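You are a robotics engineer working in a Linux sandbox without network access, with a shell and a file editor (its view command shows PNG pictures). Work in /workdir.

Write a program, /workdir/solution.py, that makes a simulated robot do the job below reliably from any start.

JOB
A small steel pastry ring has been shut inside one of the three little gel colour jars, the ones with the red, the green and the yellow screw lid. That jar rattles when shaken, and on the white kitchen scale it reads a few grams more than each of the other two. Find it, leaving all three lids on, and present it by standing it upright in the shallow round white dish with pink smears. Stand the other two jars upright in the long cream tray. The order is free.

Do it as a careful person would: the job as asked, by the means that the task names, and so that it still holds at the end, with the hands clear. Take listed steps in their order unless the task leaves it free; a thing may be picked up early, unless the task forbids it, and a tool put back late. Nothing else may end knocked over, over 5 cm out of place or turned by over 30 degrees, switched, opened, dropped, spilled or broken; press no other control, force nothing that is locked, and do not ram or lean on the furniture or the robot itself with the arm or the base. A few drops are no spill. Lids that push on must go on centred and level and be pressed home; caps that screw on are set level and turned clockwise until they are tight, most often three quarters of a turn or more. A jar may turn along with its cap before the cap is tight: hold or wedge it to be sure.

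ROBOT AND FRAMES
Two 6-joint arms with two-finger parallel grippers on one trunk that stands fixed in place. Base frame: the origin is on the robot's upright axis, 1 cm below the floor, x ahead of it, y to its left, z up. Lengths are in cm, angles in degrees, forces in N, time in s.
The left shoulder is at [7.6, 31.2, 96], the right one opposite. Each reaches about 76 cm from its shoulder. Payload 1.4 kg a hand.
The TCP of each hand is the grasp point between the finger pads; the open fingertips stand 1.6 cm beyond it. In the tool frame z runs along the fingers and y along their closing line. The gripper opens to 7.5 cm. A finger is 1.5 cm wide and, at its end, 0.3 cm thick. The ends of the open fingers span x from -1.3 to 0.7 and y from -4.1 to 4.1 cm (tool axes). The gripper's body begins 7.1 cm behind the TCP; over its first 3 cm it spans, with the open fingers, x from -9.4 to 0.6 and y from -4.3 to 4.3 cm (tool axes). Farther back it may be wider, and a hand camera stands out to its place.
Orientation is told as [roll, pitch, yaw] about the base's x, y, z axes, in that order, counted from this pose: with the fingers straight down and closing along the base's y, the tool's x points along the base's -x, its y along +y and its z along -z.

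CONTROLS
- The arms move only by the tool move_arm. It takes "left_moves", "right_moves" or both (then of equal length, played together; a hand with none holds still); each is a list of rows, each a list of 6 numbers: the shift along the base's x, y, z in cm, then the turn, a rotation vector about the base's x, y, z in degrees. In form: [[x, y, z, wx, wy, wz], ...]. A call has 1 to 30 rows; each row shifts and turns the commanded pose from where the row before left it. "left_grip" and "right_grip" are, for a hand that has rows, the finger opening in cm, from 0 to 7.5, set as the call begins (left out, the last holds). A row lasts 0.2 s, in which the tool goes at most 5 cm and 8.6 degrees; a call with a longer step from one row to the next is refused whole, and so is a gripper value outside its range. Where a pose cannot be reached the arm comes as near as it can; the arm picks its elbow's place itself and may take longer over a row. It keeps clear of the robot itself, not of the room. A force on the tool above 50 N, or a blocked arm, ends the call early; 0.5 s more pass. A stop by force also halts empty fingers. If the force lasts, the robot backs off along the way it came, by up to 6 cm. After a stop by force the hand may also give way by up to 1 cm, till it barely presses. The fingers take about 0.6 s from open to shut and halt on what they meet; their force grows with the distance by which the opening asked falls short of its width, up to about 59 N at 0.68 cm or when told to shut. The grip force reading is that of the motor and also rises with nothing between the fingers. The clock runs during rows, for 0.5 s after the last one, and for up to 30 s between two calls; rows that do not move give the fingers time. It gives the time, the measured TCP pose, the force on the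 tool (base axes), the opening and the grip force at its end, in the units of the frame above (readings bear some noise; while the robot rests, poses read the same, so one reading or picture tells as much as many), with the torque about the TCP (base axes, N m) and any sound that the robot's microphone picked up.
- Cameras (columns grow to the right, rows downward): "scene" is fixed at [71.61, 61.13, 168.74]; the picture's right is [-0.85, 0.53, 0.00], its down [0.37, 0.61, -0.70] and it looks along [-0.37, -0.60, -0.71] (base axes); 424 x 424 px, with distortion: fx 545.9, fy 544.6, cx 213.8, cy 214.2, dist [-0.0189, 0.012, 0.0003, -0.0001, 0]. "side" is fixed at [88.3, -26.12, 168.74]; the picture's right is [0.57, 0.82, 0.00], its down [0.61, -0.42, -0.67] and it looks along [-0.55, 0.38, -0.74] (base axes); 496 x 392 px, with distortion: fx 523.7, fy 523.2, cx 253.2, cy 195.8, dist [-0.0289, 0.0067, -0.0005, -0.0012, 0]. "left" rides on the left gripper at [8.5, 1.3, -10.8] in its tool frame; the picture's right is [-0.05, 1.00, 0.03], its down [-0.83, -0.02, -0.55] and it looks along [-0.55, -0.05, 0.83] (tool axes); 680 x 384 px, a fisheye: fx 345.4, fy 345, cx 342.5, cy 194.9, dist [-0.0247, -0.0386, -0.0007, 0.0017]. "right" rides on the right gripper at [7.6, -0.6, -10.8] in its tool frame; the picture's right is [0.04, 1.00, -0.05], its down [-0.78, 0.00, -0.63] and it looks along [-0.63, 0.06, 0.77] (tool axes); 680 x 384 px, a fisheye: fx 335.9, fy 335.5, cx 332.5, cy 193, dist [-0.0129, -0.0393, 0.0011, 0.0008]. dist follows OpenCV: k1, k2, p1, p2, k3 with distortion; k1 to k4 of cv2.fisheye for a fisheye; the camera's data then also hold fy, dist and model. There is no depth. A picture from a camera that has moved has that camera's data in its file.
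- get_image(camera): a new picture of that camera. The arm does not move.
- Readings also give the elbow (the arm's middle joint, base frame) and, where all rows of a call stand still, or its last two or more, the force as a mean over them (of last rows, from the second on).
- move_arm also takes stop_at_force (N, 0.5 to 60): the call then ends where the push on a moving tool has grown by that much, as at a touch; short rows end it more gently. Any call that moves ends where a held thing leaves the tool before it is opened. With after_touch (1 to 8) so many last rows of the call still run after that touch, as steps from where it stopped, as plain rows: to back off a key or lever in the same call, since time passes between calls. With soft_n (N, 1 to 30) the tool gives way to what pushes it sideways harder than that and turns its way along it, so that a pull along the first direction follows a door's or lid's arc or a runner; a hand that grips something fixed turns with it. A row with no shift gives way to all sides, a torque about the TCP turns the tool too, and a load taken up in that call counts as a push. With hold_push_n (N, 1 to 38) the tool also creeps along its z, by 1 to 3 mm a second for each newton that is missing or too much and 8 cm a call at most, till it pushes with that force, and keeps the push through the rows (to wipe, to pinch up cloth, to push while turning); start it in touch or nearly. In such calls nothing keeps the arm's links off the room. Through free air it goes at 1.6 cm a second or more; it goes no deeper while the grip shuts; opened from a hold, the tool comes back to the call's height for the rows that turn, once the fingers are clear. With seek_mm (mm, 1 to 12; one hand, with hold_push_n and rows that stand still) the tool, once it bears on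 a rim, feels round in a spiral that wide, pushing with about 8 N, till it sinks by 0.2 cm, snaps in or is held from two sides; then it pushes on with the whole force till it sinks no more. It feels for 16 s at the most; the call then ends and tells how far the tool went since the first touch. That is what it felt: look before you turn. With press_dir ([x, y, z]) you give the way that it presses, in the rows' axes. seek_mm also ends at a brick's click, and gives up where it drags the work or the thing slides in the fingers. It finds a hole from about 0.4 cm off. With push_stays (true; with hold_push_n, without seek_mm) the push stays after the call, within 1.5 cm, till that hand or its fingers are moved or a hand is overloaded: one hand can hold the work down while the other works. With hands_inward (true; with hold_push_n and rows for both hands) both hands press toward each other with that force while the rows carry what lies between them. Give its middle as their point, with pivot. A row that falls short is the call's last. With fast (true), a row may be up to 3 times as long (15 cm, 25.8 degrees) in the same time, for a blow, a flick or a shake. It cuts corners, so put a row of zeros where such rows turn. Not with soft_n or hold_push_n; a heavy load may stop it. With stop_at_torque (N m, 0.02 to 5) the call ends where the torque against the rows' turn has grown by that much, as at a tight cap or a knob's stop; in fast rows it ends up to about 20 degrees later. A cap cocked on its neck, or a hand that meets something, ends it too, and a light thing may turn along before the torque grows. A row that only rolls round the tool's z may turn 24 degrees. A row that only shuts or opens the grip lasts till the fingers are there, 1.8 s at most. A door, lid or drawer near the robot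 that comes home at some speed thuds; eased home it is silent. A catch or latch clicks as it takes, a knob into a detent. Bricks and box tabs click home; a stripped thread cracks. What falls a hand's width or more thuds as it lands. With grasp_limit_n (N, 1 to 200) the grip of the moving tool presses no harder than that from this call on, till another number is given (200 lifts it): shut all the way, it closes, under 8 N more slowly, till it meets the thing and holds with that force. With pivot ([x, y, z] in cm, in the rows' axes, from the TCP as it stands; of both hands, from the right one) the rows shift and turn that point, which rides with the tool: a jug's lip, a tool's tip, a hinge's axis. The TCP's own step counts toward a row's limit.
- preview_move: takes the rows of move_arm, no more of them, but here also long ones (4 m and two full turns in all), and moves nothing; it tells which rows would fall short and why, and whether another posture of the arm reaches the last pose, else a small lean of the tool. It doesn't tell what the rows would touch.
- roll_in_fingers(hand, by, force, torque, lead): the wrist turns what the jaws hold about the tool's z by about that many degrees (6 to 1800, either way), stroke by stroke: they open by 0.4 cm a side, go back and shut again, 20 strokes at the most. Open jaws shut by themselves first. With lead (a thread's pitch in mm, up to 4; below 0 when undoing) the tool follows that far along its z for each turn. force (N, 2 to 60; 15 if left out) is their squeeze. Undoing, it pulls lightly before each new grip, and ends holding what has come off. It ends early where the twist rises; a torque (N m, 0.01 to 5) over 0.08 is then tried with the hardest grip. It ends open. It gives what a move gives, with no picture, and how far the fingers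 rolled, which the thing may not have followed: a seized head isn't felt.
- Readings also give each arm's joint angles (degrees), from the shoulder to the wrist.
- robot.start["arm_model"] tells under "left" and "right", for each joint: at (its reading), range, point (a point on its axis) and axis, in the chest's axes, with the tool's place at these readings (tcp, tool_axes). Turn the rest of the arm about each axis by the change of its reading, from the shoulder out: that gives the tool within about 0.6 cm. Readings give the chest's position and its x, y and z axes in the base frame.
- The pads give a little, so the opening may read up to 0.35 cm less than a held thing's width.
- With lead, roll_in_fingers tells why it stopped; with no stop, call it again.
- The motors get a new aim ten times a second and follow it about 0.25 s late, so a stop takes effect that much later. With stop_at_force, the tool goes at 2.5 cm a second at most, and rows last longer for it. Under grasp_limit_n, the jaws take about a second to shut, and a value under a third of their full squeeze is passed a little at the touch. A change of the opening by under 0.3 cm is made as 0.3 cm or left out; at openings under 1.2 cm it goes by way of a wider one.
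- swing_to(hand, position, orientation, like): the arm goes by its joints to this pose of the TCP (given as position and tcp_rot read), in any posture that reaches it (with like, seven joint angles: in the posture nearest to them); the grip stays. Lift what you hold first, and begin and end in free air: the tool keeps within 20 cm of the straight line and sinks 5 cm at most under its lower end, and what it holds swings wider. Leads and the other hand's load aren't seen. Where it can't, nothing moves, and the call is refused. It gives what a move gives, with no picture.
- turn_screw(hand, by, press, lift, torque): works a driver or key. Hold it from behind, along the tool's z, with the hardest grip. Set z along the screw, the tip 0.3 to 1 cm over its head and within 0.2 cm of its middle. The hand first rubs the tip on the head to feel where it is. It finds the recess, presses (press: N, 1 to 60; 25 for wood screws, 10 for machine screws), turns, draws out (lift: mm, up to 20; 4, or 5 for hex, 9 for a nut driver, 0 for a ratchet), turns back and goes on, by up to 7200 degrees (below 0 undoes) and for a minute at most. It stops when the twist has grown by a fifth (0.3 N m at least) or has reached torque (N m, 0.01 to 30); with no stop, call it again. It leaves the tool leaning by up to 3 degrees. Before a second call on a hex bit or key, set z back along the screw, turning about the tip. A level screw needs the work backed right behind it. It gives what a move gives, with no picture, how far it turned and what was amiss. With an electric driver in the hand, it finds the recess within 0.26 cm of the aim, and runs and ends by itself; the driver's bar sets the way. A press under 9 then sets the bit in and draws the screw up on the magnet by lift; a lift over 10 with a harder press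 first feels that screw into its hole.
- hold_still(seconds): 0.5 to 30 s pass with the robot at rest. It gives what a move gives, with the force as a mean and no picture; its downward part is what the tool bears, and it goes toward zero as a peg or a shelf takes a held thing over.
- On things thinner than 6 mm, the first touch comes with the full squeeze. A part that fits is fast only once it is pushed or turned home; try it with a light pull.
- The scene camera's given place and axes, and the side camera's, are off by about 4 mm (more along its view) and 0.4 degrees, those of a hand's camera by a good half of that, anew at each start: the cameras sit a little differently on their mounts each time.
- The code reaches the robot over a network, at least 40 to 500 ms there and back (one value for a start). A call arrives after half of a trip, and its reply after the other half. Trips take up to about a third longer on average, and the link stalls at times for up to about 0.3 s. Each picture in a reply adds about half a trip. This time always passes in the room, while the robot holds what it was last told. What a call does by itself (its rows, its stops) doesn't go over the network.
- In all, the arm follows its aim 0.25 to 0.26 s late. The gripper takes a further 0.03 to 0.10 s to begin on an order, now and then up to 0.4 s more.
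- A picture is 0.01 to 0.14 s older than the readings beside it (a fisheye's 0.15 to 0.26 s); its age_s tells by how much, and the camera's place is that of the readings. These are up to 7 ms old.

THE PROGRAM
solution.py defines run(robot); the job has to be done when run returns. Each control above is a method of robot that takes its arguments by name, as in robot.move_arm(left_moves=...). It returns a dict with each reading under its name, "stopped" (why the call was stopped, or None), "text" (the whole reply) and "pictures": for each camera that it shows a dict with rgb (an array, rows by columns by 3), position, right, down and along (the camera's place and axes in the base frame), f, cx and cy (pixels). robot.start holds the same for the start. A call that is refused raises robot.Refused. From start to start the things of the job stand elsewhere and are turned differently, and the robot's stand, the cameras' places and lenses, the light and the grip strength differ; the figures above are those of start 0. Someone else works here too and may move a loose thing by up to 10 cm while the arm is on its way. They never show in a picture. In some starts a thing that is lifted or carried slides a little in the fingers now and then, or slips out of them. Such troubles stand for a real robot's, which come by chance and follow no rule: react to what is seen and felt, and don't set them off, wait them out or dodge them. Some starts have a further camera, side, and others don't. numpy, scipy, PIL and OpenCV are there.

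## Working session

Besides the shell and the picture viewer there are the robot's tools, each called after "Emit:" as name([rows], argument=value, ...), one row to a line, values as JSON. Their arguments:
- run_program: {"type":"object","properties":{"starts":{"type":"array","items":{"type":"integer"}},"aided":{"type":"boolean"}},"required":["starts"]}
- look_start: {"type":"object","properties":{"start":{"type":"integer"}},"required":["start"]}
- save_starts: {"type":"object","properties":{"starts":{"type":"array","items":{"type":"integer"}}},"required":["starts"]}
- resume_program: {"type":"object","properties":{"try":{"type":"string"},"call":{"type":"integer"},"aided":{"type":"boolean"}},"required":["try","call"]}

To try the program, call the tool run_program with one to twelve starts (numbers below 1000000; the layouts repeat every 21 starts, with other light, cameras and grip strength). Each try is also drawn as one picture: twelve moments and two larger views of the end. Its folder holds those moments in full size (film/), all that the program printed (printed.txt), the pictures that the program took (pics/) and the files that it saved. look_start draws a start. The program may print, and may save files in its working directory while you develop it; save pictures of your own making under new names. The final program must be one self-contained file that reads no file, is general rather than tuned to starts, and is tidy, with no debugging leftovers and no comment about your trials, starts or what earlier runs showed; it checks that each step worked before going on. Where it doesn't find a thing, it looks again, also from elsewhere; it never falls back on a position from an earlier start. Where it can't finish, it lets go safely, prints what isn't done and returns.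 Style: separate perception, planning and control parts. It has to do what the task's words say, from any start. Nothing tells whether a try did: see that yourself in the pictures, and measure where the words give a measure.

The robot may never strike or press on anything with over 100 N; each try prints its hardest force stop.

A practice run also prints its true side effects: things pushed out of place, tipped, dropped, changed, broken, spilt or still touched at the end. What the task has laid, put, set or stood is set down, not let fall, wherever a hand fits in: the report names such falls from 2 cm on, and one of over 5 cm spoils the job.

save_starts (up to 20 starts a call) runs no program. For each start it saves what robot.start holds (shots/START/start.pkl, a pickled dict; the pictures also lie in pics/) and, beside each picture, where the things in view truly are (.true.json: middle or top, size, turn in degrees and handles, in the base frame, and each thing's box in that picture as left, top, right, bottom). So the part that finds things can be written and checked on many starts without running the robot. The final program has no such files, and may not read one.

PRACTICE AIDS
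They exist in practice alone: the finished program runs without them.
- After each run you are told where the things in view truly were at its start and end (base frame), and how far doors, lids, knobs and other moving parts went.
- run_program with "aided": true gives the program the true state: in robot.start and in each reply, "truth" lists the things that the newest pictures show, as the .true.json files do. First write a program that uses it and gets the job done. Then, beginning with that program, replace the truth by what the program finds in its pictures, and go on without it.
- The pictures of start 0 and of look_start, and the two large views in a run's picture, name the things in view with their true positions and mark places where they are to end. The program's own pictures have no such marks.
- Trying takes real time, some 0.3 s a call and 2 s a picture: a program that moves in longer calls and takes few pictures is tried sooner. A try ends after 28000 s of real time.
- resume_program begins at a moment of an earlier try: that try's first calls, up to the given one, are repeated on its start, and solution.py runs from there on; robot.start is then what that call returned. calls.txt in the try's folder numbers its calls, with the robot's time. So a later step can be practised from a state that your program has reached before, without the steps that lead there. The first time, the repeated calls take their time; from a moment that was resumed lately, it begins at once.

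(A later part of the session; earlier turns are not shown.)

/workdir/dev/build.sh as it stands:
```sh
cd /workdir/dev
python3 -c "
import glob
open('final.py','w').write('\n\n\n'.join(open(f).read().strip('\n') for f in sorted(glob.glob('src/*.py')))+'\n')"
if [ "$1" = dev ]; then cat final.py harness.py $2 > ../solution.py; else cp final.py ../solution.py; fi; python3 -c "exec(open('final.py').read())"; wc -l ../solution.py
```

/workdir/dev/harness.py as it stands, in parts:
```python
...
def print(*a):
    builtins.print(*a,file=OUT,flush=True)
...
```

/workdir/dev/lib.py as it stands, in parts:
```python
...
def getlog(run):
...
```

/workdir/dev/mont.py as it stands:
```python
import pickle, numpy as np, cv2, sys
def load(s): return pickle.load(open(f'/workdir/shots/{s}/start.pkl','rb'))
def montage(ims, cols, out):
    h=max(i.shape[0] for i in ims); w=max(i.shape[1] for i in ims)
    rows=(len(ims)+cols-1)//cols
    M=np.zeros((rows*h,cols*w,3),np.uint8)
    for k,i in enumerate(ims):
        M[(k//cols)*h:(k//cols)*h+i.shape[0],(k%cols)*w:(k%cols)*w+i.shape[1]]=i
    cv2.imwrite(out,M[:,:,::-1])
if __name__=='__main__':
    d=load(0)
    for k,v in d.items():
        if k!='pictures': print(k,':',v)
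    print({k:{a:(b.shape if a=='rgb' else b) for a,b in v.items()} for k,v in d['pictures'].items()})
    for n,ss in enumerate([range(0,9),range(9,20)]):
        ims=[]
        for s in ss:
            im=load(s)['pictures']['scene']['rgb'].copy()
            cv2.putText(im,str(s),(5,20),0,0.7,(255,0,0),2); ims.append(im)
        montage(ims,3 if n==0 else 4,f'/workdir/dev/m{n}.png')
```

```bash
cd /workdir/dev && cat see.py; python3 - <<'EOF'
exec(open('/workdir/dev/lib.py').read())
L=getlog('025_start61')
for k in range(366,388):
    tag,r,last,T=L[k]
    print(k,tag[-18:],list(r['pictures']),last['right_position'],last['right_tcp_rot'],last['right_opening'],'|',T['green']['centre'],T['green']['tilt'],T['dish']['centre'],T['dish']['tilt'])
EOF
```

```text
exec(open('/workdir/dev/lib.py').read())
ims=[]
for a in sys.argv[2:]:
    run,i,j=a.split(':')
    for k,c,p,last,T in pics(run,int(i),int(j)):
        im=upr(c,p['rgb']).copy();cv2.putText(im,f'{run} {k} {c}',(5,20),0,0.6,(255,0,255),2);ims.append(im)
montage(ims,int(sys.argv[1]),'/workdir/dev/m0.png')
366 ar/deliver/g/watch ['scene'] [53.5, -28.59, 96.69] [5.2, -16.3, -2.6] 2.85 | [53.9, -28.9, 95.6] 0 [50.2, -10.4, 90.1] 0
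367 ar/deliver/g/watch ['left'] [53.5, -28.59, 96.69] [5.2, -16.3, -2.6] 2.85 | [53.9, -28.9, 95.6] 0 [50.2, -10.4, 90.1] 0
368 _jar/deliver/carry [] [52.53, -24.2, 95.77] [5.1, -14.7, 2.9] 2.85 | [52.8, -24.5, 94.6] 2 [50.2, -10.4, 90.1] 0
369 _jar/deliver/carry [] [51.52, -19.61, 96.97] [5.0, -15.3, 8.5] 2.85 | [51.8, -19.6, 95.8] 1 [50.2, -10.4, 90.1] 0
370 _jar/deliver/carry [] [50.6, -15.05, 97.0] [5.2, -16.0, 14.0] 2.85 | [50.9, -14.9, 95.9] 0 [50.2, -10.4, 90.1] 0
371 _jar/deliver/carry [] [49.76, -10.5, 96.73] [5.1, -16.1, 19.5] 2.85 | [50.2, -10.2, 95.6] 0 [50.2, -10.4, 90.1] 0
372 ar/deliver/g/watch ['scene'] [49.76, -10.5, 96.73] [5.1, -16.1, 19.5] 2.85 | [50.2, -10.2, 95.6] 0 [50.2, -10.4, 90.1] 0
373 ar/deliver/g/watch ['left'] [49.76, -10.5, 96.73] [5.1, -16.1, 19.5] 2.85 | [50.2, -10.2, 95.6] 0 [50.2, -10.4, 90.1] 0
374 shift_jar/deliver ['right'] [49.76, -10.5, 96.73] [5.1, -16.1, 19.5] 2.85 | [50.2, -10.2, 95.6] 0 [50.2, -10.4, 90.1] 0
375 r/deliver/set_down [] [49.14, -11.22, 93.44] [5.2, -14.7, 19.4] 2.85 | [49.0, -10.8, 92.4] 1 [50.2, -10.4, 90.1] 0
376 r/deliver/set_down [] [49.25, -10.95, 93.36] [5.2, -15.8, 19.7] 2.85 | [49.1, -10.4, 92.4] 0 [50.2, -10.4, 90.1] 0
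377 r/deliver/set_down [] [49.38, -10.92, 93.07] [5.1, -16.3, 19.7] 2.85 | [49.1, -10.4, 92.1] 0 [50.2, -10.4, 90.1] 0
378 r/deliver/set_down [] [49.42, -10.95, 92.83] [5.2, -16.4, 19.7] 2.85 | [49.1, -10.4, 91.9] 0 [50.2, -10.4, 90.1] 0
379 r/deliver/set_down [] [49.51, -10.9, 92.78] [5.2, -16.9, 19.7] 2.85 | [49.2, -10.3, 91.9] 1 [50.3, -10.3, 90.1] 0
380 r/deliver/set_down [] [49.66, -10.86, 92.77] [5.2, -17.3, 19.7] 2.85 | [49.3, -10.2, 91.9] 1 [50.4, -10.2, 90.1] 0
381 r/deliver/set_down [] [49.82, -10.82, 92.74] [5.2, -18.1, 19.7] 2.85 | [49.5, -10.2, 92.0] 2 [50.5, -10.1, 90.1] 0
382 r/deliver/set_down [] [50.13, -10.67, 92.7] [5.3, -19.0, 19.7] 2.85 | [49.8, -10.0, 92.0] 3 [50.9, -10.0, 90.1] 0
383 r/deliver/set_down [] [49.51, -10.92, 92.78] [5.2, -17.6, 19.7] 2.85 | [49.2, -10.3, 91.9] 1 [50.9, -10.0, 90.1] 0
384 r/deliver/set_down [] [49.52, -10.91, 92.78] [5.3, -17.7, 19.7] 5.06 | [49.2, -10.3, 91.9] 0 [50.9, -10.0, 90.1] 0
385 r_counter/withdraw [] [45.17, -13.06, 100.26] [5.3, -16.9, 19.6] 5.06 | [49.2, -10.3, 91.9] 0 [50.9, -10.0, 90.1] 0
386 r_counter/withdraw [] [26.23, -37.63, 111.01] [2.5, -32.5, 4.8] 5.06 | [49.2, -10.3, 91.9] 0 [50.9, -10.0, 90.1] 0
387 /look_over_counter ['scene'] [26.23, -37.63, 111.01] [2.5, -32.5, 4.8] 5.06 | [49.2, -10.3, 91.9] 0 [50.9, -10.0, 90.1] 0
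```

```bash
cd /workdir && grep -h "touch.*green.*dish" runs/018*/out.txt runs/02[1-5]*/out.txt | awk '{print}' | grep -E "foot 0.[2-6]" | cut -c1-100; cd dev; python3 see.py 2 025_start61:374:375 025_start54:419:420 025_start54:408:409 025_start54:438:439
```

```text
   touch True -0.4 green [44.3, -3.3] dish [-0.5 -0.1] foot 0.4 tilt 1 2.92
   touch True 0.1 green [42.9, -0.5] dish [0.8 0.2] foot 0.3 tilt 2 2.9
   touch True 0.2 green [41.7, -3.0] dish [0.1 0.7] foot 0.4 tilt 1 2.93
   touch True -0.1 green [38.5, -13.3] dish [-0.3  1. ] foot 0.4 tilt 3 2.89
   touch True 0.1 green [44.1, -11.5] dish [0.6 0.3] foot 0.3 tilt 2 2.85
   touch True 0.2 green [45.6, -0.1] dish [-0.8 -0.1] foot 0.5 tilt 1 2.9
   touch True 0.1 green [47.1, -3.5] dish [-0.4 -0.1] foot 0.4 tilt 1 2.88
   touch True -0.2 green [44.2, -3.5] dish [-0.1  0.1] foot 0.4 tilt 3 2.9
   touch True 0.0 green [40.1, -11.8] dish [-0.2  0.3] foot 0.3 tilt 2 2.84
   touch True 0.1 green [41.3, -13.2] dish [-0.   0.4] foot 0.4 tilt 1 2.82
   touch True 0.2 green [47.1, -4.8] dish [-0.5  0.2] foot 0.4 tilt 1 2.89
   touch True 0.1 green [52.4, -7.1] dish [ 0.  -0.1] foot 0.4 tilt 1 2.82
   touch True 0.2 green [52.5, -7.3] dish [ 0.1 -0.1] foot 0.4 tilt 2 2.86
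   touch True 0.1 green [51.8, -6.9] dish [ 0.7 -0. ] foot 0.4 tilt 0 2.86
   touch True -0.0 green [44.3, 2.9] dish [0.3 0.2] foot 0.6 tilt 1 2.89
   touch True -0.1 green [41.6, -8.3] dish [-0.2  0. ] foot 0.4 tilt 1 2.88
   touch True 0.1 green [41.0, -6.7] dish [0.2 0.4] foot 0.5 tilt 0 2.88
   touch True 0.0 green [52.6, -7.0] dish [-0.1 -0.3] foot 0.4 tilt 1 2.9
   touch True -0.1 green [37.7, -11.6] dish [0.3 0.3] foot 0.3 tilt 1 2.92
   touch True 0.1 green [42.1, -1.2] dish [ 0.4 -0.1] foot 0.5 tilt 2 2.87
   touch True 0.1 green [46.7, -5.8] dish [0.3 0.3] foot 0.4 tilt 1 2.86
   touch True -0.2 green [49.2, -10.3] dish [-1.5 -0.9] foot 0.4 tilt 1 2.85
```

View /workdir/dev/m0.png

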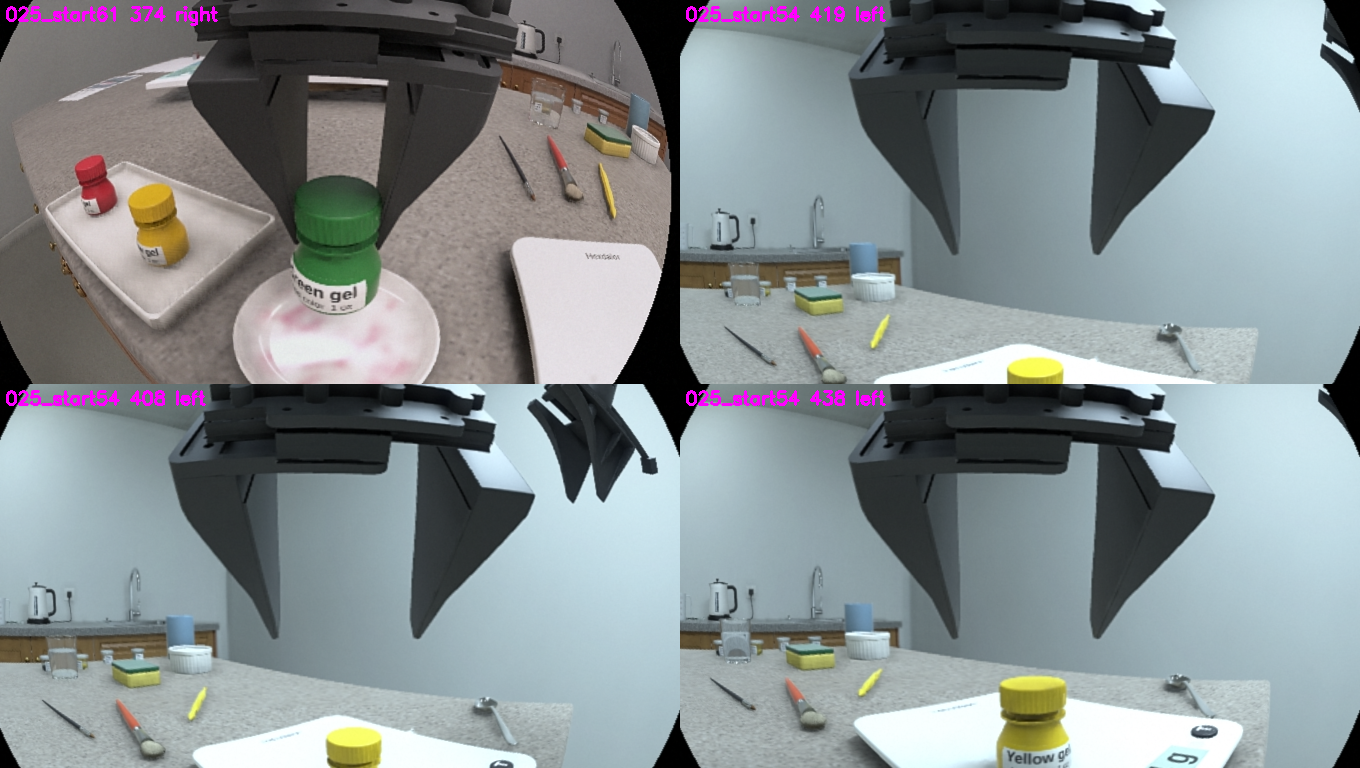

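```bash
cd /workdir/dev && sh build.sh && cp ../solution.py final_v4.py && diff final_v3.py final_v4.py | grep -c '^[<>]'; python3 -m pyflakes ../solution.py 2>&1 | head; grep -n -i -E "truth|open\(|pickle|debug|trial|practice" ../solution.py; awk 'length>120' ../solution.py; sed -n '/From start to end/,$p' ../solution.py
```

```text
1656 ../solution.py
117
python3.13: No module named pyflakes
856:        self.offset, self.skew = np.zeros(3), np.eye(3)  # from reading to truth: in base axes, in tool axes
    # ---- From start to end ----

    def run_errand(self, first_lookout):
        """Looks at the counter and does what comes next. Returns False if nothing more can be done."""
        self.let_go()
        self.look_over_counter(first_lookout)
        possible = [(c, goal) for c, goal in errands(self.world, self.weights) if self.vain_plans[c] < MOST_VAIN_PLANS]
        if not possible:
            return False
        colour, goal = min(possible, key=lambda errand: self.vain_plans[errand[0]])
        if goal == "raise":
            self.raise_jar(colour)
        elif goal == "read":
            self.weights[colour] = self.read_scale()
            print(f"The {colour} jar weighs {self.weights[colour]} g.")
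            if len(self.weights) == len(COLOURS) and heavy_jar(self.weights) is None:
                self.weights = {}
                raise Setback("no jar weighs more than both others")
        else:
            self.shift_jar(colour, goal)
        return True

    def run_errands(self):
        """Returns True once nothing more can be done, or False if too much goes wrong before.

        After several setbacks in a row, the counter is looked at from another lookout.
        """
        setbacks = in_a_row = 0
        for _ in range(MOST_ERRANDS):
            try:
                if not self.run_errand(in_a_row // 3 % len(LOOKOUTS)):
                    return True
                in_a_row = 0
            except Setback as setback:
                print(f"Setback: {setback}.")
                setbacks, in_a_row = setbacks + 1, in_a_row + 1
                if setbacks == MOST_SETBACKS:
                    break
        return False

    def undone(self):
        """What the newest look at the counter shows as not done."""
        heavy = heavy_jar(self.weights)
        if heavy is None:
            return ["the jar with the ring isn't found, and the jars aren't sorted"]
        goals = {colour: "dish" if colour == heavy else "tray" for colour in COLOURS}
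        return [f"the {c} jar isn't in the {goal}" for c, goal in goals.items() if not stands_on(self.world, c, goal)]

    def run(self):
        if self.run_errands():
            undone = self.undone()
        else:
            with suppress(Setback):
                self.let_go()
                self.look_over_counter()
            undone = self.undone() or ["the last check is missing"]
        if undone:
            print(f"Not done: {', '.join(undone)}.")
        else:
            print(f"Done: the {heavy_jar(self.weights)} jar stands in the dish, the other two in the tray.")


def run(robot):
    Job(robot).run()
```

Emit:
run_program(starts=[2100,2101,2102,2103,2104,2105,2106,2107,2108,2109,2110])

```text
start 2100: the program ran to its end; ended at 305 s after 308 calls; force stops 0; side effects: none; picture: runs/026_start2100/film.png
truly, at the start (base frame, cm): gel color jar middle [53.8, 20.4, 93.1], turned -72.0 degrees; pot tray top [38.5, 18.3, 91.3], turned 111.0 degrees; gel color jar middle [56.6, -3.1, 93.1], turned -100.0 degrees; gel color jar middle [56.2, 8.4, 93.1], turned -71.0 degrees; mixing dish middle [42.9, -0.6, 91.7], turned -155.0 degrees; kitchen scale tare button middle [42.7, -21.0, 92.9], slid to -0.0 (shut 0.0, open 0.2); kitchen scale middle [52.7, -19.4, 91.9], turned -114.0 degrees; teaspoon middle [53.8, -36.7, 91.7], turned -41.0 degrees; pot tray middle [38.5, 18.3, 91.7], turned 111.0 degrees; top supply cabinet drawer middle [61.1, -13.9, 78.1], slid to 0.0 (shut 0.0, open 47.5); jar lid middle [56.6, -3.1, 95.0], turned -100.0 degrees; jar lid middle [53.8, 20.4, 95.0], turned -72.0 degrees; second supply cabinet drawer middle [61.1, -13.9, 63.9], slid to 0.0 (shut 0.0, open 47.5)
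truly, at the end (base frame, cm): gel color jar middle [36.7, 22.7, 93.5], turned -76.0 degrees; pot tray top [38.5, 18.3, 91.3], turned 111.0 degrees; gel color jar middle [39.8, 14.4, 93.5], turned -76.0 degrees; gel color jar middle [42.5, -0.7, 93.5], turned -60.0 degrees; mixing dish middle [42.9, -0.6, 91.7], turned -155.0 degrees; jar lid middle [36.7, 22.7, 95.4], turned -76.0 degrees; kitchen scale tare button middle [42.7, -21.0, 92.9], slid to -0.0 (shut 0.0, open 0.2); pot tray middle [38.5, 18.3, 91.7], turned 111.0 degrees; jar lid middle [39.8, 14.4, 95.4], turned -76.0 degrees; teaspoon middle [53.8, -36.7, 91.7], turned -41.0 degrees; kitchen scale middle [52.7, -19.4, 91.9], turned -114.0 degrees; jar lid middle [42.5, -0.7, 95.4], turned -60.0 degrees
truly, parts that move: kitchen scale tare button slides from 0 (shut) to 2 (open) mm: -0 at the start, -0 to -0 on the way, -0 at the end; top supply cabinet drawer slides from 0 (shut) to 475 (open) mm: 0 at the start, 0 to 0 on the way, 0 at the end; second supply cabinet drawer slides from 0 (shut) to 475 (open) mm: 0 at the start, 0 to 0 on the way, 0 at the end; right island cupboard door turns from 0 (shut) to 108 (open) degrees: 0 at the start, 0 to 0 on the way, 0 at the end
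The yellow jar weighs 47 g.
The green jar weighs 53 g.
The red jar weighs 46 g.
Done: the green jar stands in the dish, the other two in the tray.

start 2101: the program ran to its end; ended at 395 s after 377 calls; force stops 0; side effects: none; picture: runs/026_start2101/film.png
truly, at the start (base frame, cm): gel color jar middle [51.0, 7.8, 92.4], turned -103.0 degrees; pot tray top [40.4, 18.7, 90.6], turned -174.0 degrees; gel color jar middle [52.5, -1.6, 92.4], turned -80.0 degrees; gel color jar middle [51.6, -8.8, 92.4], turned -92.0 degrees; mixing dish middle [41.9, -3.0, 91.0], turned 74.0 degrees; pot tray middle [40.4, 18.7, 91.0], turned -174.0 degrees; kitchen scale tare button middle [42.4, -39.9, 92.2], slid to -0.0 (shut 0.0, open 0.2); teaspoon middle [46.4, -47.9, 91.0], turned 29.0 degrees; kitchen scale middle [46.9, -30.7, 91.2], turned -58.0 degrees; jar lid middle [51.0, 7.8, 94.3], turned -103.0 degrees; jar lid middle [52.5, -1.6, 94.3], turned -80.0 degrees; jar lid middle [51.6, -8.8, 94.3], turned -92.0 degrees
truly, at the end (base frame, cm): gel color jar middle [45.5, 19.1, 92.8], turned -80.0 degrees; pot tray top [40.4, 18.7, 90.6], turned -174.0 degrees; gel color jar middle [35.9, 18.4, 92.8], turned -57.0 degrees; gel color jar middle [41.6, -2.8, 92.8], turned -83.0 degrees; mixing dish middle [41.9, -3.0, 91.0], turned 74.0 degrees; jar lid middle [35.9, 18.4, 94.7], turned -57.0 degrees; kitchen scale tare button middle [42.4, -39.9, 92.2], slid to -0.0 (shut 0.0, open 0.2); kitchen scale middle [46.9, -30.7, 91.2], turned -58.0 degrees; jar lid middle [45.5, 19.1, 94.7], turned -80.0 degrees; pot tray middle [40.4, 18.7, 91.0], turned -174.0 degrees; teaspoon middle [46.4, -47.9, 91.0], turned 29.0 degrees; jar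 lid middle [41.6, -2.8, 94.7], turned -83.0 degrees
truly, parts that move: kitchen scale tare button slides from 0 (shut) to 2 (open) mm: -0 at the start, -0 to -0 on the way, -0 at the end; top supply cabinet drawer slides from 0 (shut) to 475 (open) mm: 0 at the start, 0 to 0 on the way, 0 at the end; second supply cabinet drawer slides from 0 (shut) to 475 (open) mm: 0 at the start, 0 to 0 on the way, 0 at the end; right island cupboard door turns from 0 (shut) to 108 (open) degrees: 0 at the start, 0 to 0 on the way, 0 at the end
The green jar weighs 53 g.
The yellow jar weighs 47 g.
The red jar weighs 47 g.
Done: the green jar stands in the dish, the other two in the tray.

start 2102: the program ran to its end; ended at 450 s after 366 calls; force stops 0; side effects: none; picture: runs/026_start2102/film.png
truly, at the start (base frame, cm): gel color jar middle [53.5, 5.4, 91.2], turned -105.0 degrees; pot tray top [41.3, 6.4, 89.4], turned -85.0 degrees; gel color jar middle [52.0, -3.2, 91.2], turned -84.0 degrees; gel color jar middle [53.7, -10.1, 91.2], turned -68.0 degrees; mixing dish middle [38.6, -13.0, 89.9], turned 110.0 degrees; kitchen scale middle [51.0, -32.8, 90.0], turned -82.0 degrees; top supply cabinet drawer middle [57.9, -25.4, 76.3], slid to 0.0 (shut 0.0, open 47.5); jar lid middle [53.7, -10.1, 93.1], turned -68.0 degrees; teaspoon middle [54.2, -52.9, 89.9], turned 7.0 degrees; jar lid middle [52.0, -3.2, 93.1], turned -84.0 degrees; pot tray middle [41.3, 6.4, 89.8], turned -85.0 degrees; second supply cabinet drawer middle [57.9, -25.4, 62.1], slid to 0.0 (shut 0.0, open 47.5); wide brush middle [73.9, -20.9, 89.8], turned 91.0 degrees; jar lid middle [53.5, 5.4, 93.1], turned -105.0 degrees
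truly, at the end (base frame, cm): gel color jar middle [41.1, 9.7, 91.6], turned -92.0 degrees; pot tray top [41.3, 6.5, 89.4], turned -85.0 degrees; gel color jar middle [41.6, 1.3, 91.6], turned -83.0 degrees; gel color jar middle [38.9, -13.6, 91.6], turned -62.0 degrees; mixing dish middle [39.5, -12.6, 89.9], turned 110.0 degrees; kitchen scale tare button middle [43.3, -39.5, 91.1], slid to -0.0 (shut 0.0, open 0.2); kitchen scale middle [51.0, -32.8, 90.0], turned -82.0 degrees; jar lid middle [38.9, -13.6, 93.5], turned -62.0 degrees; jar lid middle [41.1, 9.7, 93.5], turned -92.0 degrees; teaspoon middle [54.2, -52.9, 89.9], turned 7.0 degrees; pot tray middle [41.3, 6.5, 89.8], turned -85.0 degrees; jar lid middle [41.6, 1.3, 93.5], turned -83.0 degrees
truly, parts that move: top supply cabinet drawer slides from 0 (shut) to 475 (open) mm: 0 at the start, 0 to 0 on the way, 0 at the end; second supply cabinet drawer slides from 0 (shut) to 475 (open) mm: 0 at the start, 0 to 0 on the way, 0 at the end; kitchen scale tare button slides from 0 (shut) to 2 (open) mm: -0 at the start, -0 to -0 on the way, -0 at the end; right island cupboard door turns from 0 (shut) to 108 (open) degrees: 0 at the start, 0 to 0 on the way, 0 at the end
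The green jar weighs 53 g.
The yellow jar weighs 47 g.
The red jar weighs 47 g.
Done: the green jar stands in the dish, the other two in the tray.

start 2103: the program ran to its end; ended at 380 s after 358 calls; force stops 0; side effects: none; picture: runs/026_start2103/film.png
truly, at the start (base frame, cm): gel color jar middle [54.1, -7.7, 91.3], turned -75.0 degrees; pot tray top [46.0, 12.3, 89.5], turned -95.0 degrees; gel color jar middle [54.9, 1.8, 91.3], turned -92.0 degrees; gel color jar middle [56.5, 10.7, 91.3], turned -80.0 degrees; mixing dish middle [45.3, -7.3, 89.9], turned -21.0 degrees; kitchen scale middle [46.9, -25.7, 90.1], turned -87.0 degrees; pot tray middle [46.0, 12.3, 89.9], turned -95.0 degrees; teaspoon middle [51.3, -44.5, 89.9], turned -71.0 degrees; top supply cabinet drawer middle [58.2, -22.3, 76.3], slid to 0.0 (shut 0.0, open 47.5); jar lid middle [56.5, 10.7, 93.2], turned -80.0 degrees; jar lid middle [54.1, -7.7, 93.2], turned -75.0 degrees; jar lid middle [54.9, 1.8, 93.2], turned -92.0 degrees; second supply cabinet drawer middle [58.2, -22.3, 62.1], slid to 0.0 (shut 0.0, open 47.5); right island cupboard door middle [39.3, 21.7, 49.8], turned to 0.0 degrees (shut 0.0, open 108.0); wide brush middle [73.1, -21.2, 89.8], turned 110.0 degrees; modelling tool middle [74.6, -27.5, 89.7], turned 119.0 degrees
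truly, at the end (base frame, cm): gel color jar middle [46.8, 16.8, 91.7], turned -38.0 degrees; pot tray top [46.0, 12.3, 89.5], turned -95.0 degrees; gel color jar middle [45.5, 7.5, 91.7], turned -82.0 degrees; gel color jar middle [45.1, -7.6, 91.7], turned -89.0 degrees; mixing dish middle [45.2, -7.2, 89.9], turned -20.0 degrees; kitchen scale tare button middle [38.6, -31.7, 91.1], slid to -0.0 (shut 0.0, open 0.2); kitchen scale middle [46.9, -25.7, 90.1], turned -87.0 degrees; jar lid middle [46.8, 16.8, 93.6], turned -38.0 degrees; teaspoon middle [51.3, -44.5, 89.9], turned -71.0 degrees; jar lid middle [45.1, -7.6, 93.6], turned -89.0 degrees; pot tray middle [46.0, 12.3, 89.9], turned -95.0 degrees; jar lid middle [45.5, 7.5, 93.6], turned -82.0 degrees
truly, parts that move: top supply cabinet drawer slides from 0 (shut) to 475 (open) mm: 0 at the start, 0 to 0 on the way, 0 at the end; second supply cabinet drawer slides from 0 (shut) to 475 (open) mm: 0 at the start, 0 to 0 on the way, 0 at the end; right island cupboard door turns from 0 (shut) to 108 (open) degrees: 0 at the start, 0 to 0 on the way, 0 at the end; kitchen scale tare button slides from 0 (shut) to 2 (open) mm: -0 at the start, -0 to -0 on the way, -0 at the end
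The red jar weighs 43 g.
Setback: the jar slipped out of the fingers.
The yellow jar weighs 43 g.
The green jar weighs 49 g.
Done: the green jar stands in the dish, the other two in the tray.

start 2104: the program ran to its end; ended at 417 s after 364 calls; force stops 0; side effects: none; picture: runs/026_start2104/film.png
truly, at the start (base frame, cm): gel color jar middle [57.8, 5.8, 91.4], turned -73.0 degrees; pot tray top [45.6, 6.6, 89.6], turned 73.0 degrees; gel color jar middle [57.9, -1.1, 91.4], turned -93.0 degrees; gel color jar middle [56.3, -9.8, 91.4], turned -99.0 degrees; mixing dish middle [44.2, -11.5, 90.0], turned 172.0 degrees; kitchen scale tare button middle [42.4, -37.7, 91.2], slid to -0.0 (shut 0.0, open 0.2); kitchen scale middle [52.1, -34.5, 90.2], turned -104.0 degrees; pot tray middle [45.6, 6.6, 90.0], turned 73.0 degrees; jar lid middle [56.3, -9.8, 93.3], turned -99.0 degrees; top supply cabinet drawer middle [61.2, -25.3, 76.4], slid to 0.0 (shut 0.0, open 47.5); teaspoon middle [51.7, -52.9, 90.0], turned -18.0 degrees; jar lid middle [57.8, 5.8, 93.3], turned -73.0 degrees; bag of sugar middle [52.4, 37.3, 57.7], turned -105.0 degrees; jar lid middle [57.9, -1.1, 93.3], turned -93.0 degrees; second supply cabinet drawer middle [61.2, -25.3, 62.2], slid to 0.0 (shut 0.0, open 47.5); right island cupboard door middle [40.7, 18.0, 49.9], turned to 0.0 degrees (shut 0.0, open 108.0)
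truly, at the end (base frame, cm): gel color jar middle [47.1, 10.2, 91.8], turned -63.0 degrees; pot tray top [45.7, 6.7, 89.6], turned 73.0 degrees; gel color jar middle [44.4, 2.1, 91.8], turned -84.0 degrees; gel color jar middle [43.6, -11.4, 91.8], turned -96.0 degrees; mixing dish middle [44.2, -11.5, 90.0], turned 172.0 degrees; kitchen scale tare button middle [42.4, -37.7, 91.2], slid to -0.0 (shut 0.0, open 0.2); kitchen scale middle [52.1, -34.5, 90.2], turned -104.0 degrees; jar lid middle [43.6, -11.4, 93.7], turned -96.0 degrees; jar lid middle [47.1, 10.2, 93.7], turned -63.0 degrees; teaspoon middle [51.7, -52.9, 90.0], turned -18.0 degrees; pot tray middle [45.7, 6.7, 90.0], turned 73.0 degrees; jar lid middle [44.4, 2.1, 93.7], turned -84.0 degrees
truly, parts that move: kitchen scale tare button slides from 0 (shut) to 2 (open) mm: -0 at the start, -0 to -0 on the way, -0 at the end; top supply cabinet drawer slides from 0 (shut) to 475 (open) mm: 0 at the start, 0 to 0 on the way, 0 at the end; second supply cabinet drawer slides from 0 (shut) to 475 (open) mm: 0 at the start, 0 to 0 on the way, 0 at the end; right island cupboard door turns from 0 (shut) to 108 (open) degrees: 0 at the start, 0 to 0 on the way, 0 at the end
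The green jar weighs 50 g.
The yellow jar weighs 44 g.
The red jar weighs 45 g.
Done: the green jar stands in the dish, the other two in the tray.

start 2105: the program ran to its end; ended at 388 s after 360 calls; force stops 0; side effects: none; picture: runs/026_start2105/film.png
truly, at the start (base frame, cm): gel color jar middle [56.3, -1.6, 92.3], turned -78.0 degrees; pot tray top [43.4, 17.6, 90.5], turned -86.0 degrees; gel color jar middle [54.8, 7.0, 92.3], turned -103.0 degrees; gel color jar middle [57.0, 15.2, 92.3], turned -81.0 degrees; mixing dish middle [46.3, 0.2, 90.9], turned 14.0 degrees; kitchen scale tare button middle [42.7, -29.8, 92.1], slid to -0.0 (shut 0.0, open 0.2); pot tray middle [43.4, 17.6, 90.9], turned -86.0 degrees; kitchen scale middle [50.9, -23.7, 91.1], turned -86.0 degrees; jar lid middle [57.0, 15.2, 94.2], turned -81.0 degrees; jar lid middle [54.8, 7.0, 94.2], turned -103.0 degrees; teaspoon middle [57.2, -44.1, 90.9], turned 11.0 degrees; top supply cabinet drawer middle [61.7, -15.8, 77.3], slid to 0.0 (shut 0.0, open 47.5); jar lid middle [56.3, -1.6, 94.2], turned -78.0 degrees; right island cupboard door middle [38.5, 26.1, 50.8], turned to 0.0 degrees (shut 0.0, open 108.0); second supply cabinet drawer middle [61.7, -15.8, 63.1], slid to 0.0 (shut 0.0, open 47.5)
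truly, at the end (base frame, cm): gel color jar middle [43.6, 13.2, 92.7], turned -59.0 degrees; pot tray top [43.4, 17.6, 90.5], turned -86.0 degrees; gel color jar middle [42.7, 20.2, 92.7], turned -82.0 degrees; gel color jar middle [49.5, -1.5, 92.7], turned -115.0 degrees; mixing dish middle [50.2, -1.3, 90.9], turned 14.0 degrees; kitchen scale tare button middle [42.7, -29.8, 92.1], slid to -0.0 (shut 0.0, open 0.2); jar lid middle [42.7, 20.2, 94.6], turned -82.0 degrees; pot tray middle [43.4, 17.6, 90.9], turned -86.0 degrees; jar lid middle [43.6, 13.2, 94.6], turned -59.0 degrees; kitchen scale middle [50.9, -23.7, 91.1], turned -86.0 degrees; teaspoon middle [57.2, -44.1, 90.9], turned 11.0 degrees; jar lid middle [49.5, -1.5, 94.6], turned -115.0 degrees
truly, parts that move: kitchen scale tare button slides from 0 (shut) to 2 (open) mm: -0 at the start, -0 to -0 on the way, -0 at the end; top supply cabinet drawer slides from 0 (shut) to 475 (open) mm: 0 at the start, 0 to 0 on the way, 0 at the end; right island cupboard door turns from 0 (shut) to 108 (open) degrees: 0 at the start, 0 to 0 on the way, 0 at the end; second supply cabinet drawer slides from 0 (shut) to 475 (open) mm: 0 at the start, 0 to 0 on the way, 0 at the end
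The red jar weighs 47 g.
The yellow jar weighs 47 g.
The green jar weighs 53 g.
Done: the green jar stands in the dish, the other two in the tray.

start 2106: the program ran to its end; ended at 655 s after 529 calls; force stops 0; side effects: none; picture: runs/026_start2106/film.png
truly, at the start (base frame, cm): gel color jar middle [54.7, 17.8, 92.4], turned -85.0 degrees; pot tray top [44.2, 21.4, 90.6], turned 91.0 degrees; gel color jar middle [55.6, 5.5, 92.4], turned -96.0 degrees; gel color jar middle [55.4, -5.1, 92.4], turned -102.0 degrees; mixing dish middle [46.9, -3.7, 91.0], turned -91.0 degrees; pot tray middle [44.2, 21.4, 91.0], turned 91.0 degrees; kitchen scale tare button middle [48.0, -19.7, 92.2], slid to -0.0 (shut 0.0, open 0.2); teaspoon middle [49.2, -40.3, 91.0], turned -44.0 degrees; jar lid middle [54.7, 17.8, 94.3], turned -85.0 degrees; kitchen scale middle [57.8, -22.3, 91.2], turned -138.0 degrees; jar lid middle [55.6, 5.5, 94.3], turned -96.0 degrees; top supply cabinet drawer middle [61.3, -16.0, 77.4], slid to 0.0 (shut 0.0, open 47.5); jar lid middle [55.4, -5.1, 94.3], turned -102.0 degrees; right island cupboard door middle [38.4, 26.1, 50.9], turned to 0.0 degrees (shut 0.0, open 108.0); second supply cabinet drawer middle [61.3, -16.0, 63.2], slid to 0.0 (shut 0.0, open 47.5)
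truly, at the end (base frame, cm): gel color jar middle [44.3, 26.7, 92.8], turned -76.0 degrees; pot tray top [44.2, 21.4, 90.6], turned 91.0 degrees; gel color jar middle [44.4, 17.7, 92.8], turned -80.0 degrees; gel color jar middle [46.6, -3.3, 92.8], turned 167.0 degrees; mixing dish middle [46.5, -3.5, 91.0], turned -90.0 degrees; jar lid middle [44.3, 26.7, 94.7], turned -76.0 degrees; pot tray middle [44.2, 21.4, 91.0], turned 91.0 degrees; jar lid middle [44.4, 17.7, 94.7], turned -80.0 degrees; teaspoon middle [49.2, -40.3, 91.0], turned -44.0 degrees; kitchen scale tare button middle [48.0, -19.7, 92.2], slid to -0.0 (shut 0.0, open 0.2); kitchen scale middle [57.8, -22.3, 91.2], turned -138.0 degrees; jar lid middle [46.6, -3.3, 94.7], turned 167.0 degrees
truly, parts that move: kitchen scale tare button slides from 0 (shut) to 2 (open) mm: -0 at the start, -0 to -0 on the way, -0 at the end; top supply cabinet drawer slides from 0 (shut) to 475 (open) mm: 0 at the start, 0 to 0 on the way, 0 at the end; right island cupboard door turns from 0 (shut) to 108 (open) degrees: 0 at the start, 0 to 0 on the way, 0 at the end; second supply cabinet drawer slides from 0 (shut) to 475 (open) mm: 0 at the start, 0 to 0 on the way, 0 at the end
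Setback: the right arm stopped short (stopped in row 1 (right hand): the held thing left the tool; the commanded pose is now the measured one).
Setback: the jar slipped out of the fingers.
The yellow jar weighs 46 g.
The green jar weighs 52 g.
Setback: the right arm stopped short (stopped in row 3 (right hand): the held thing left the tool; the commanded pose is now the measured one).
The red jar weighs 45 g.
Done: the green jar stands in the dish, the other two in the tray.

start 2107: the program ran to its end; ended at 368 s after 352 calls; force stops 0; side effects: none; picture: runs/026_start2107/film.png
truly, at the start (base frame, cm): gel color jar middle [59.0, 15.5, 91.2], turned -92.0 degrees; pot tray top [47.7, 14.9, 89.4], turned -89.0 degrees; gel color jar middle [61.6, -7.6, 91.2], turned -106.0 degrees; gel color jar middle [61.2, 3.9, 91.2], turned -76.0 degrees; mixing dish middle [44.3, -3.6, 89.9], turned -2.0 degrees; pot tray middle [47.7, 14.9, 89.8], turned -89.0 degrees; kitchen scale tare button middle [53.2, -32.0, 91.1], slid to -0.0 (shut 0.0, open 0.2); kitchen scale middle [60.1, -24.4, 90.0], turned -75.0 degrees; jar lid middle [59.0, 15.5, 93.1], turned -92.0 degrees; teaspoon middle [60.2, -46.7, 89.9], turned -1.0 degrees; top supply cabinet drawer middle [64.8, -18.7, 76.3], slid to 0.0 (shut 0.0, open 47.5); jar lid middle [61.6, -7.6, 93.1], turned -106.0 degrees; jar lid middle [61.2, 3.9, 93.1], turned -76.0 degrees; right island cupboard door middle [43.0, 23.9, 49.7], turned to 0.0 degrees (shut 0.0, open 108.0); second supply cabinet drawer middle [64.8, -18.7, 62.1], slid to 0.0 (shut 0.0, open 47.5)
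truly, at the end (base frame, cm): gel color jar middle [48.3, 18.6, 91.6], turned -89.0 degrees; pot tray top [47.7, 14.9, 89.4], turned -89.0 degrees; gel color jar middle [47.7, 10.3, 91.6], turned -84.0 degrees; gel color jar middle [45.1, -4.3, 91.6], turned -82.0 degrees; mixing dish middle [44.5, -3.4, 89.9], turned -2.0 degrees; jar lid middle [48.3, 18.6, 93.5], turned -89.0 degrees; kitchen scale tare button middle [53.2, -32.0, 91.1], slid to -0.0 (shut 0.0, open 0.2); pot tray middle [47.7, 14.9, 89.8], turned -89.0 degrees; jar lid middle [47.7, 10.3, 93.5], turned -84.0 degrees; jar lid middle [45.1, -4.3, 93.5], turned -82.0 degrees; kitchen scale middle [60.1, -24.4, 90.0], turned -75.0 degrees; teaspoon middle [60.2, -46.7, 89.9], turned -1.0 degrees
truly, parts that move: kitchen scale tare button slides from 0 (shut) to 2 (open) mm: -0 at the start, -0 to -0 on the way, -0 at the end; top supply cabinet drawer slides from 0 (shut) to 475 (open) mm: 0 at the start, 0 to 0 on the way, 0 at the end; right island cupboard door turns from 0 (shut) to 108 (open) degrees: 0 at the start, 0 to 0 on the way, 0 at the end; second supply cabinet drawer slides from 0 (shut) to 475 (open) mm: 0 at the start, 0 to 0 on the way, 0 at the end
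The yellow jar weighs 47 g.
The green jar weighs 53 g.
The red jar weighs 47 g.
Done: the green jar stands in the dish, the other two in the tray.

start 2108: the program ran to its end; ended at 329 s after 353 calls; force stops 0; side effects: none; picture: runs/026_start2108/film.png
truly, at the start (base frame, cm): gel color jar middle [50.9, -4.1, 93.1], turned -91.0 degrees; pot tray top [40.1, 7.6, 91.3], turned -94.0 degrees; gel color jar middle [52.1, 7.7, 93.1], turned -98.0 degrees; gel color jar middle [50.2, -12.1, 93.1], turned -78.0 degrees; mixing dish middle [40.2, -11.9, 91.7], turned 68.0 degrees; kitchen scale tare button middle [33.0, -37.7, 92.9], slid to -0.0 (shut 0.0, open 0.2); teaspoon middle [40.2, -52.5, 91.7], turned 1.0 degrees; kitchen scale middle [42.4, -33.9, 91.9], turned -101.0 degrees; pot tray middle [40.1, 7.6, 91.7], turned -94.0 degrees; jar lid middle [52.1, 7.7, 95.0], turned -98.0 degrees; jar lid middle [50.9, -4.1, 95.0], turned -91.0 degrees; jar lid middle [50.2, -12.1, 95.0], turned -78.0 degrees; top supply cabinet drawer middle [54.5, -26.3, 78.1], slid to 0.0 (shut 0.0, open 47.5)
truly, at the end (base frame, cm): gel color jar middle [39.5, 2.8, 93.5], turned -80.0 degrees; pot tray top [40.1, 7.6, 91.3], turned -94.0 degrees; gel color jar middle [40.6, 11.5, 93.5], turned -84.0 degrees; gel color jar middle [40.0, -11.7, 93.5], turned -73.0 degrees; mixing dish middle [40.3, -11.8, 91.7], turned 68.0 degrees; kitchen scale tare button middle [33.0, -37.7, 92.9], slid to -0.0 (shut 0.0, open 0.2); kitchen scale middle [42.4, -33.9, 91.9], turned -101.0 degrees; teaspoon middle [40.2, -52.5, 91.7], turned 1.0 degrees; jar lid middle [40.6, 11.5, 95.4], turned -84.0 degrees; jar lid middle [40.0, -11.7, 95.4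], turned -73.0 degrees; pot tray middle [40.1, 7.6, 91.7], turned -94.0 degrees; jar lid middle [39.5, 2.8, 95.4], turned -80.0 degrees; top supply cabinet drawer middle [54.5, -26.3, 78.1], slid to 0.0 (shut 0.0, open 47.5)
truly, parts that move: kitchen scale tare button slides from 0 (shut) to 2 (open) mm: -0 at the start, -0 to -0 on the way, -0 at the end; top supply cabinet drawer slides from 0 (shut) to 475 (open) mm: 0 at the start, 0 to 0 on the way, 0 at the end; second supply cabinet drawer slides from 0 (shut) to 475 (open) mm: 0 at the start, 0 to 0 on the way, 0 at the end; wooden turntable turns from 0 (shut) to 360 (open) degrees: -0 at the start, -0 to -0 on the way, -0 at the end; right island cupboard door turns from 0 (shut) to 108 (open) degrees: 0 at the start, 0 to 0 on the way, 0 at the end
The green jar weighs 53 g.
The red jar weighs 47 g.
The yellow jar weighs 46 g.
Done: the green jar stands in the dish, the other two in the tray.

start 2109: the program ran to its end; ended at 302 s after 309 calls; force stops 0; side effects: none; picture: runs/026_start2109/film.png
truly, at the start (base frame, cm): gel color jar middle [51.3, -19.8, 91.4], turned -96.0 degrees; pot tray top [40.4, 9.9, 89.6], turned 97.0 degrees; gel color jar middle [53.7, 0.1, 91.4], turned -107.0 degrees; gel color jar middle [54.7, -10.3, 91.4], turned -113.0 degrees; mixing dish middle [41.7, -13.1, 90.1], turned 101.0 degrees; kitchen scale tare button middle [34.5, -37.8, 91.3], slid to -0.0 (shut 0.0, open 0.2); teaspoon middle [42.4, -51.2, 90.1], turned 31.0 degrees; pot tray middle [40.4, 9.9, 90.0], turned 97.0 degrees; kitchen scale middle [43.6, -33.3, 90.2], turned -96.0 degrees; jar lid middle [53.7, 0.1, 93.3], turned -107.0 degrees; jar lid middle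 [51.3, -19.8, 93.3], turned -96.0 degrees; top supply cabinet drawer middle [55.4, -31.7, 76.5], slid to 0.0 (shut 0.0, open 47.5)
truly, at the end (base frame, cm): gel color jar middle [40.4, 5.3, 91.8], turned -62.0 degrees; pot tray top [40.4, 9.9, 89.6], turned 97.0 degrees; gel color jar middle [39.3, 15.3, 91.8], turned -85.0 degrees; gel color jar middle [41.0, -12.3, 91.8], turned -108.0 degrees; mixing dish middle [41.8, -13.0, 90.1], turned 101.0 degrees; kitchen scale tare button middle [34.5, -37.8, 91.3], slid to -0.0 (shut 0.0, open 0.2); kitchen scale middle [43.6, -33.3, 90.2], turned -96.0 degrees; teaspoon middle [42.4, -51.2, 90.1], turned 31.0 degrees; jar lid middle [39.3, 15.3, 93.7], turned -85.0 degrees; jar lid middle [41.0, -12.3, 93.7], turned -108.0 degrees; pot tray middle [40.4, 9.9, 90.0], turned 97.0 degrees; jar lid middle [40.4, 5.3, 93.7], turned -62.0 degrees; top supply cabinet drawer middle [55.4, -31.7, 76.5], slid to 0.0 (shut 0.0, open 47.5)
truly, parts that move: kitchen scale tare button slides from 0 (shut) to 2 (open) mm: -0 at the start, -0 to -0 on the way, -0 at the end; top supply cabinet drawer slides from 0 (shut) to 475 (open) mm: 0 at the start, 0 to 0 on the way, 0 at the end; second supply cabinet drawer slides from 0 (shut) to 475 (open) mm: 0 at the start, 0 to 0 on the way, 0 at the end; right island cupboard door turns from 0 (shut) to 108 (open) degrees: 0 at the start, 0 to 0 on the way, 0 at the end
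The red jar weighs 44 g.
The green jar weighs 50 g.
The yellow jar weighs 44 g.
Done: the green jar stands in the dish, the other two in the tray.

start 2110: the program ran to its end; ended at 404 s after 319 calls; force stops 0; side effects: none; picture: runs/026_start2110/film.png
truly, at the start (base frame, cm): gel color jar middle [58.5, 10.6, 91.1], turned -77.0 degrees; pot tray top [46.8, 15.7, 89.3], turned -86.0 degrees; gel color jar middle [57.0, -13.1, 91.1], turned -86.0 degrees; gel color jar middle [57.5, -0.7, 91.1], turned -96.0 degrees; mixing dish middle [47.2, -4.8, 89.7], turned 51.0 degrees; kitchen scale tare button middle [44.2, -32.0, 90.9], slid to -0.0 (shut 0.0, open 0.2); pot tray middle [46.8, 15.7, 89.7], turned -86.0 degrees; kitchen scale middle [54.1, -29.5, 89.9], turned -109.0 degrees; jar lid middle [57.0, -13.1, 93.0], turned -86.0 degrees; teaspoon middle [56.1, -48.5, 89.7], turned 8.0 degrees; top supply cabinet drawer middle [61.5, -24.8, 76.1], slid to 0.0 (shut 0.0, open 47.5); jar lid middle [58.5, 10.6, 93.0], turned -77.0 degrees; jar lid middle [57.5, -0.7, 93.0], turned -96.0 degrees; second supply cabinet drawer middle [61.5, -24.8, 62.0], slid to 0.0 (shut 0.0, open 47.5); bag of sugar middle [56.4, 33.6, 57.5], turned -99.0 degrees; right island cupboard door middle [42.8, 19.3, 49.6], turned to 0.0 degrees (shut 0.0, open 108.0)
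truly, at the end (base frame, cm): gel color jar middle [46.5, 21.1, 91.5], turned -53.0 degrees; pot tray top [46.8, 15.7, 89.3], turned -86.0 degrees; gel color jar middle [46.8, 10.9, 91.5], turned -59.0 degrees; gel color jar middle [47.2, -4.8, 91.5], turned -97.0 degrees; mixing dish middle [47.7, -4.5, 89.7], turned 51.0 degrees; kitchen scale tare button middle [44.2, -32.0, 90.9], slid to -0.0 (shut 0.0, open 0.2); jar lid middle [46.5, 21.1, 93.4], turned -53.0 degrees; kitchen scale middle [54.1, -29.5, 89.9], turned -109.0 degrees; pot tray middle [46.8, 15.7, 89.7], turned -86.0 degrees; jar lid middle [46.8, 10.9, 93.4], turned -59.0 degrees; teaspoon middle [56.1, -48.5, 89.7], turned 8.0 degrees; jar lid middle [47.2, -4.8, 93.4], turned -97.0 degrees
truly, parts that move: kitchen scale tare button slides from 0 (shut) to 2 (open) mm: -0 at the start, -0 to -0 on the way, -0 at the end; top supply cabinet drawer slides from 0 (shut) to 475 (open) mm: 0 at the start, 0 to 0 on the way, 0 at the end; second supply cabinet drawer slides from 0 (shut) to 475 (open) mm: 0 at the start, 0 to 0 on the way, 0 at the end; right island cupboard door turns from 0 (shut) to 108 (open) degrees: 0 at the start, 0 to 0 on the way, 0 at the end; wooden turntable turns from 0 (shut) to 360 (open) degrees: -0 at the start, -0 to -0 on the way, -0 at the end
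The yellow jar weighs 43 g.
The green jar weighs 49 g.
The red jar weighs 43 g.
Done: the green jar stands in the dish, the other two in the tray.
```

```bash
cd /workdir/runs && for d in 026_*; do echo "$d: $(tr '\n' ' ' < $d/printed.txt | sed 's/The //g; s/ jar weighs//g; s/stands in the dish, the other two in the tray//' | cut -c1-420)"; done
```

```text
026_start2100: yellow 47 g. green 53 g. red 46 g. Done: the green jar . 
026_start2101: green 53 g. yellow 47 g. red 47 g. Done: the green jar . 
026_start2102: green 53 g. yellow 47 g. red 47 g. Done: the green jar . 
026_start2103: red 43 g. Setback: the jar slipped out of the fingers. yellow 43 g. green 49 g. Done: the green jar . 
026_start2104: green 50 g. yellow 44 g. red 45 g. Done: the green jar . 
026_start2105: red 47 g. yellow 47 g. green 53 g. Done: the green jar . 
026_start2106: Setback: the right arm stopped short (stopped in row 1 (right hand): the held thing left the tool; the commanded pose is now the measured one). Setback: the jar slipped out of the fingers. yellow 46 g. green 52 g. Setback: the right arm stopped short (stopped in row 3 (right hand): the held thing left the tool; the commanded pose is now the measured one). red 45 g. Done: the green jar . 
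026_start2107: yellow 47 g. green 53 g. red 47 g. Done: the green jar . 
026_start2108: green 53 g. red 47 g. yellow 46 g. Done: the green jar . 
026_start2109: red 44 g. green 50 g. yellow 44 g. Done: the green jar . 
026_start2110: yellow 43 g. green 49 g. red 43 g. Done: the green jar . 
```

```bash
cd /workdir/runs/026_start2105 && ls pics | grep -c png; ls pics | grep scene.png | tr '\n' ' '; python3 - <<'EOF'
import glob,json,cv2,numpy as np
fs=sorted(glob.glob('pics/*scene.png'));j=json.load(open('/workdir/runs/026_start2105/'+sorted(glob.glob('pics/*scene.json'))[0]))
d=np.array([48,-3,91.])-j['position'];u=j['cx']+j['f']*(d@j['right'])/(d@j['along']) if 'f' in j else j['cx']+j['fx']*(d@j['right'])/(d@j['along']);v=j['cy']+j['fy']*(d@j['down'])/(d@j['along'])
u,v=int(u),int(v);ims=[]
for f in fs[:32]:
    im=cv2.copyMakeBorder(cv2.imread(f),80,80,80,80,0)[v:v+160,u:u+160].copy();cv2.putText(im,f[5:8],(2,14),0,0.5,(255,0,255),1);ims.append(im)
while len(ims)%8: ims.append(ims[0]*0)
cv2.imwrite('/workdir/dev/m0.png',np.vstack([np.hstack(ims[k:k+8]) for k in range(0,len(ims),8)]))
EOF
```

```text
154
000_scene.png 006_scene.png 013_scene.png 028_scene.png 038_scene.png 055_scene.png 068_scene.png 075_scene.png 092_scene.png 107_scene.png 123_scene.png 130_scene.png 146_scene.png 158_scene.png 178_scene.png 188_scene.png 194_scene.png 210_scene.png 226_scene.png 240_scene.png 246_scene.png 260_scene.png 270_scene.png 285_scene.png 291_scene.png 306_scene.png 313_scene.png 328_scene.png 339_scene.png 345_scene.png 359_scene.png 369_scene.png 384_scene.png 
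```

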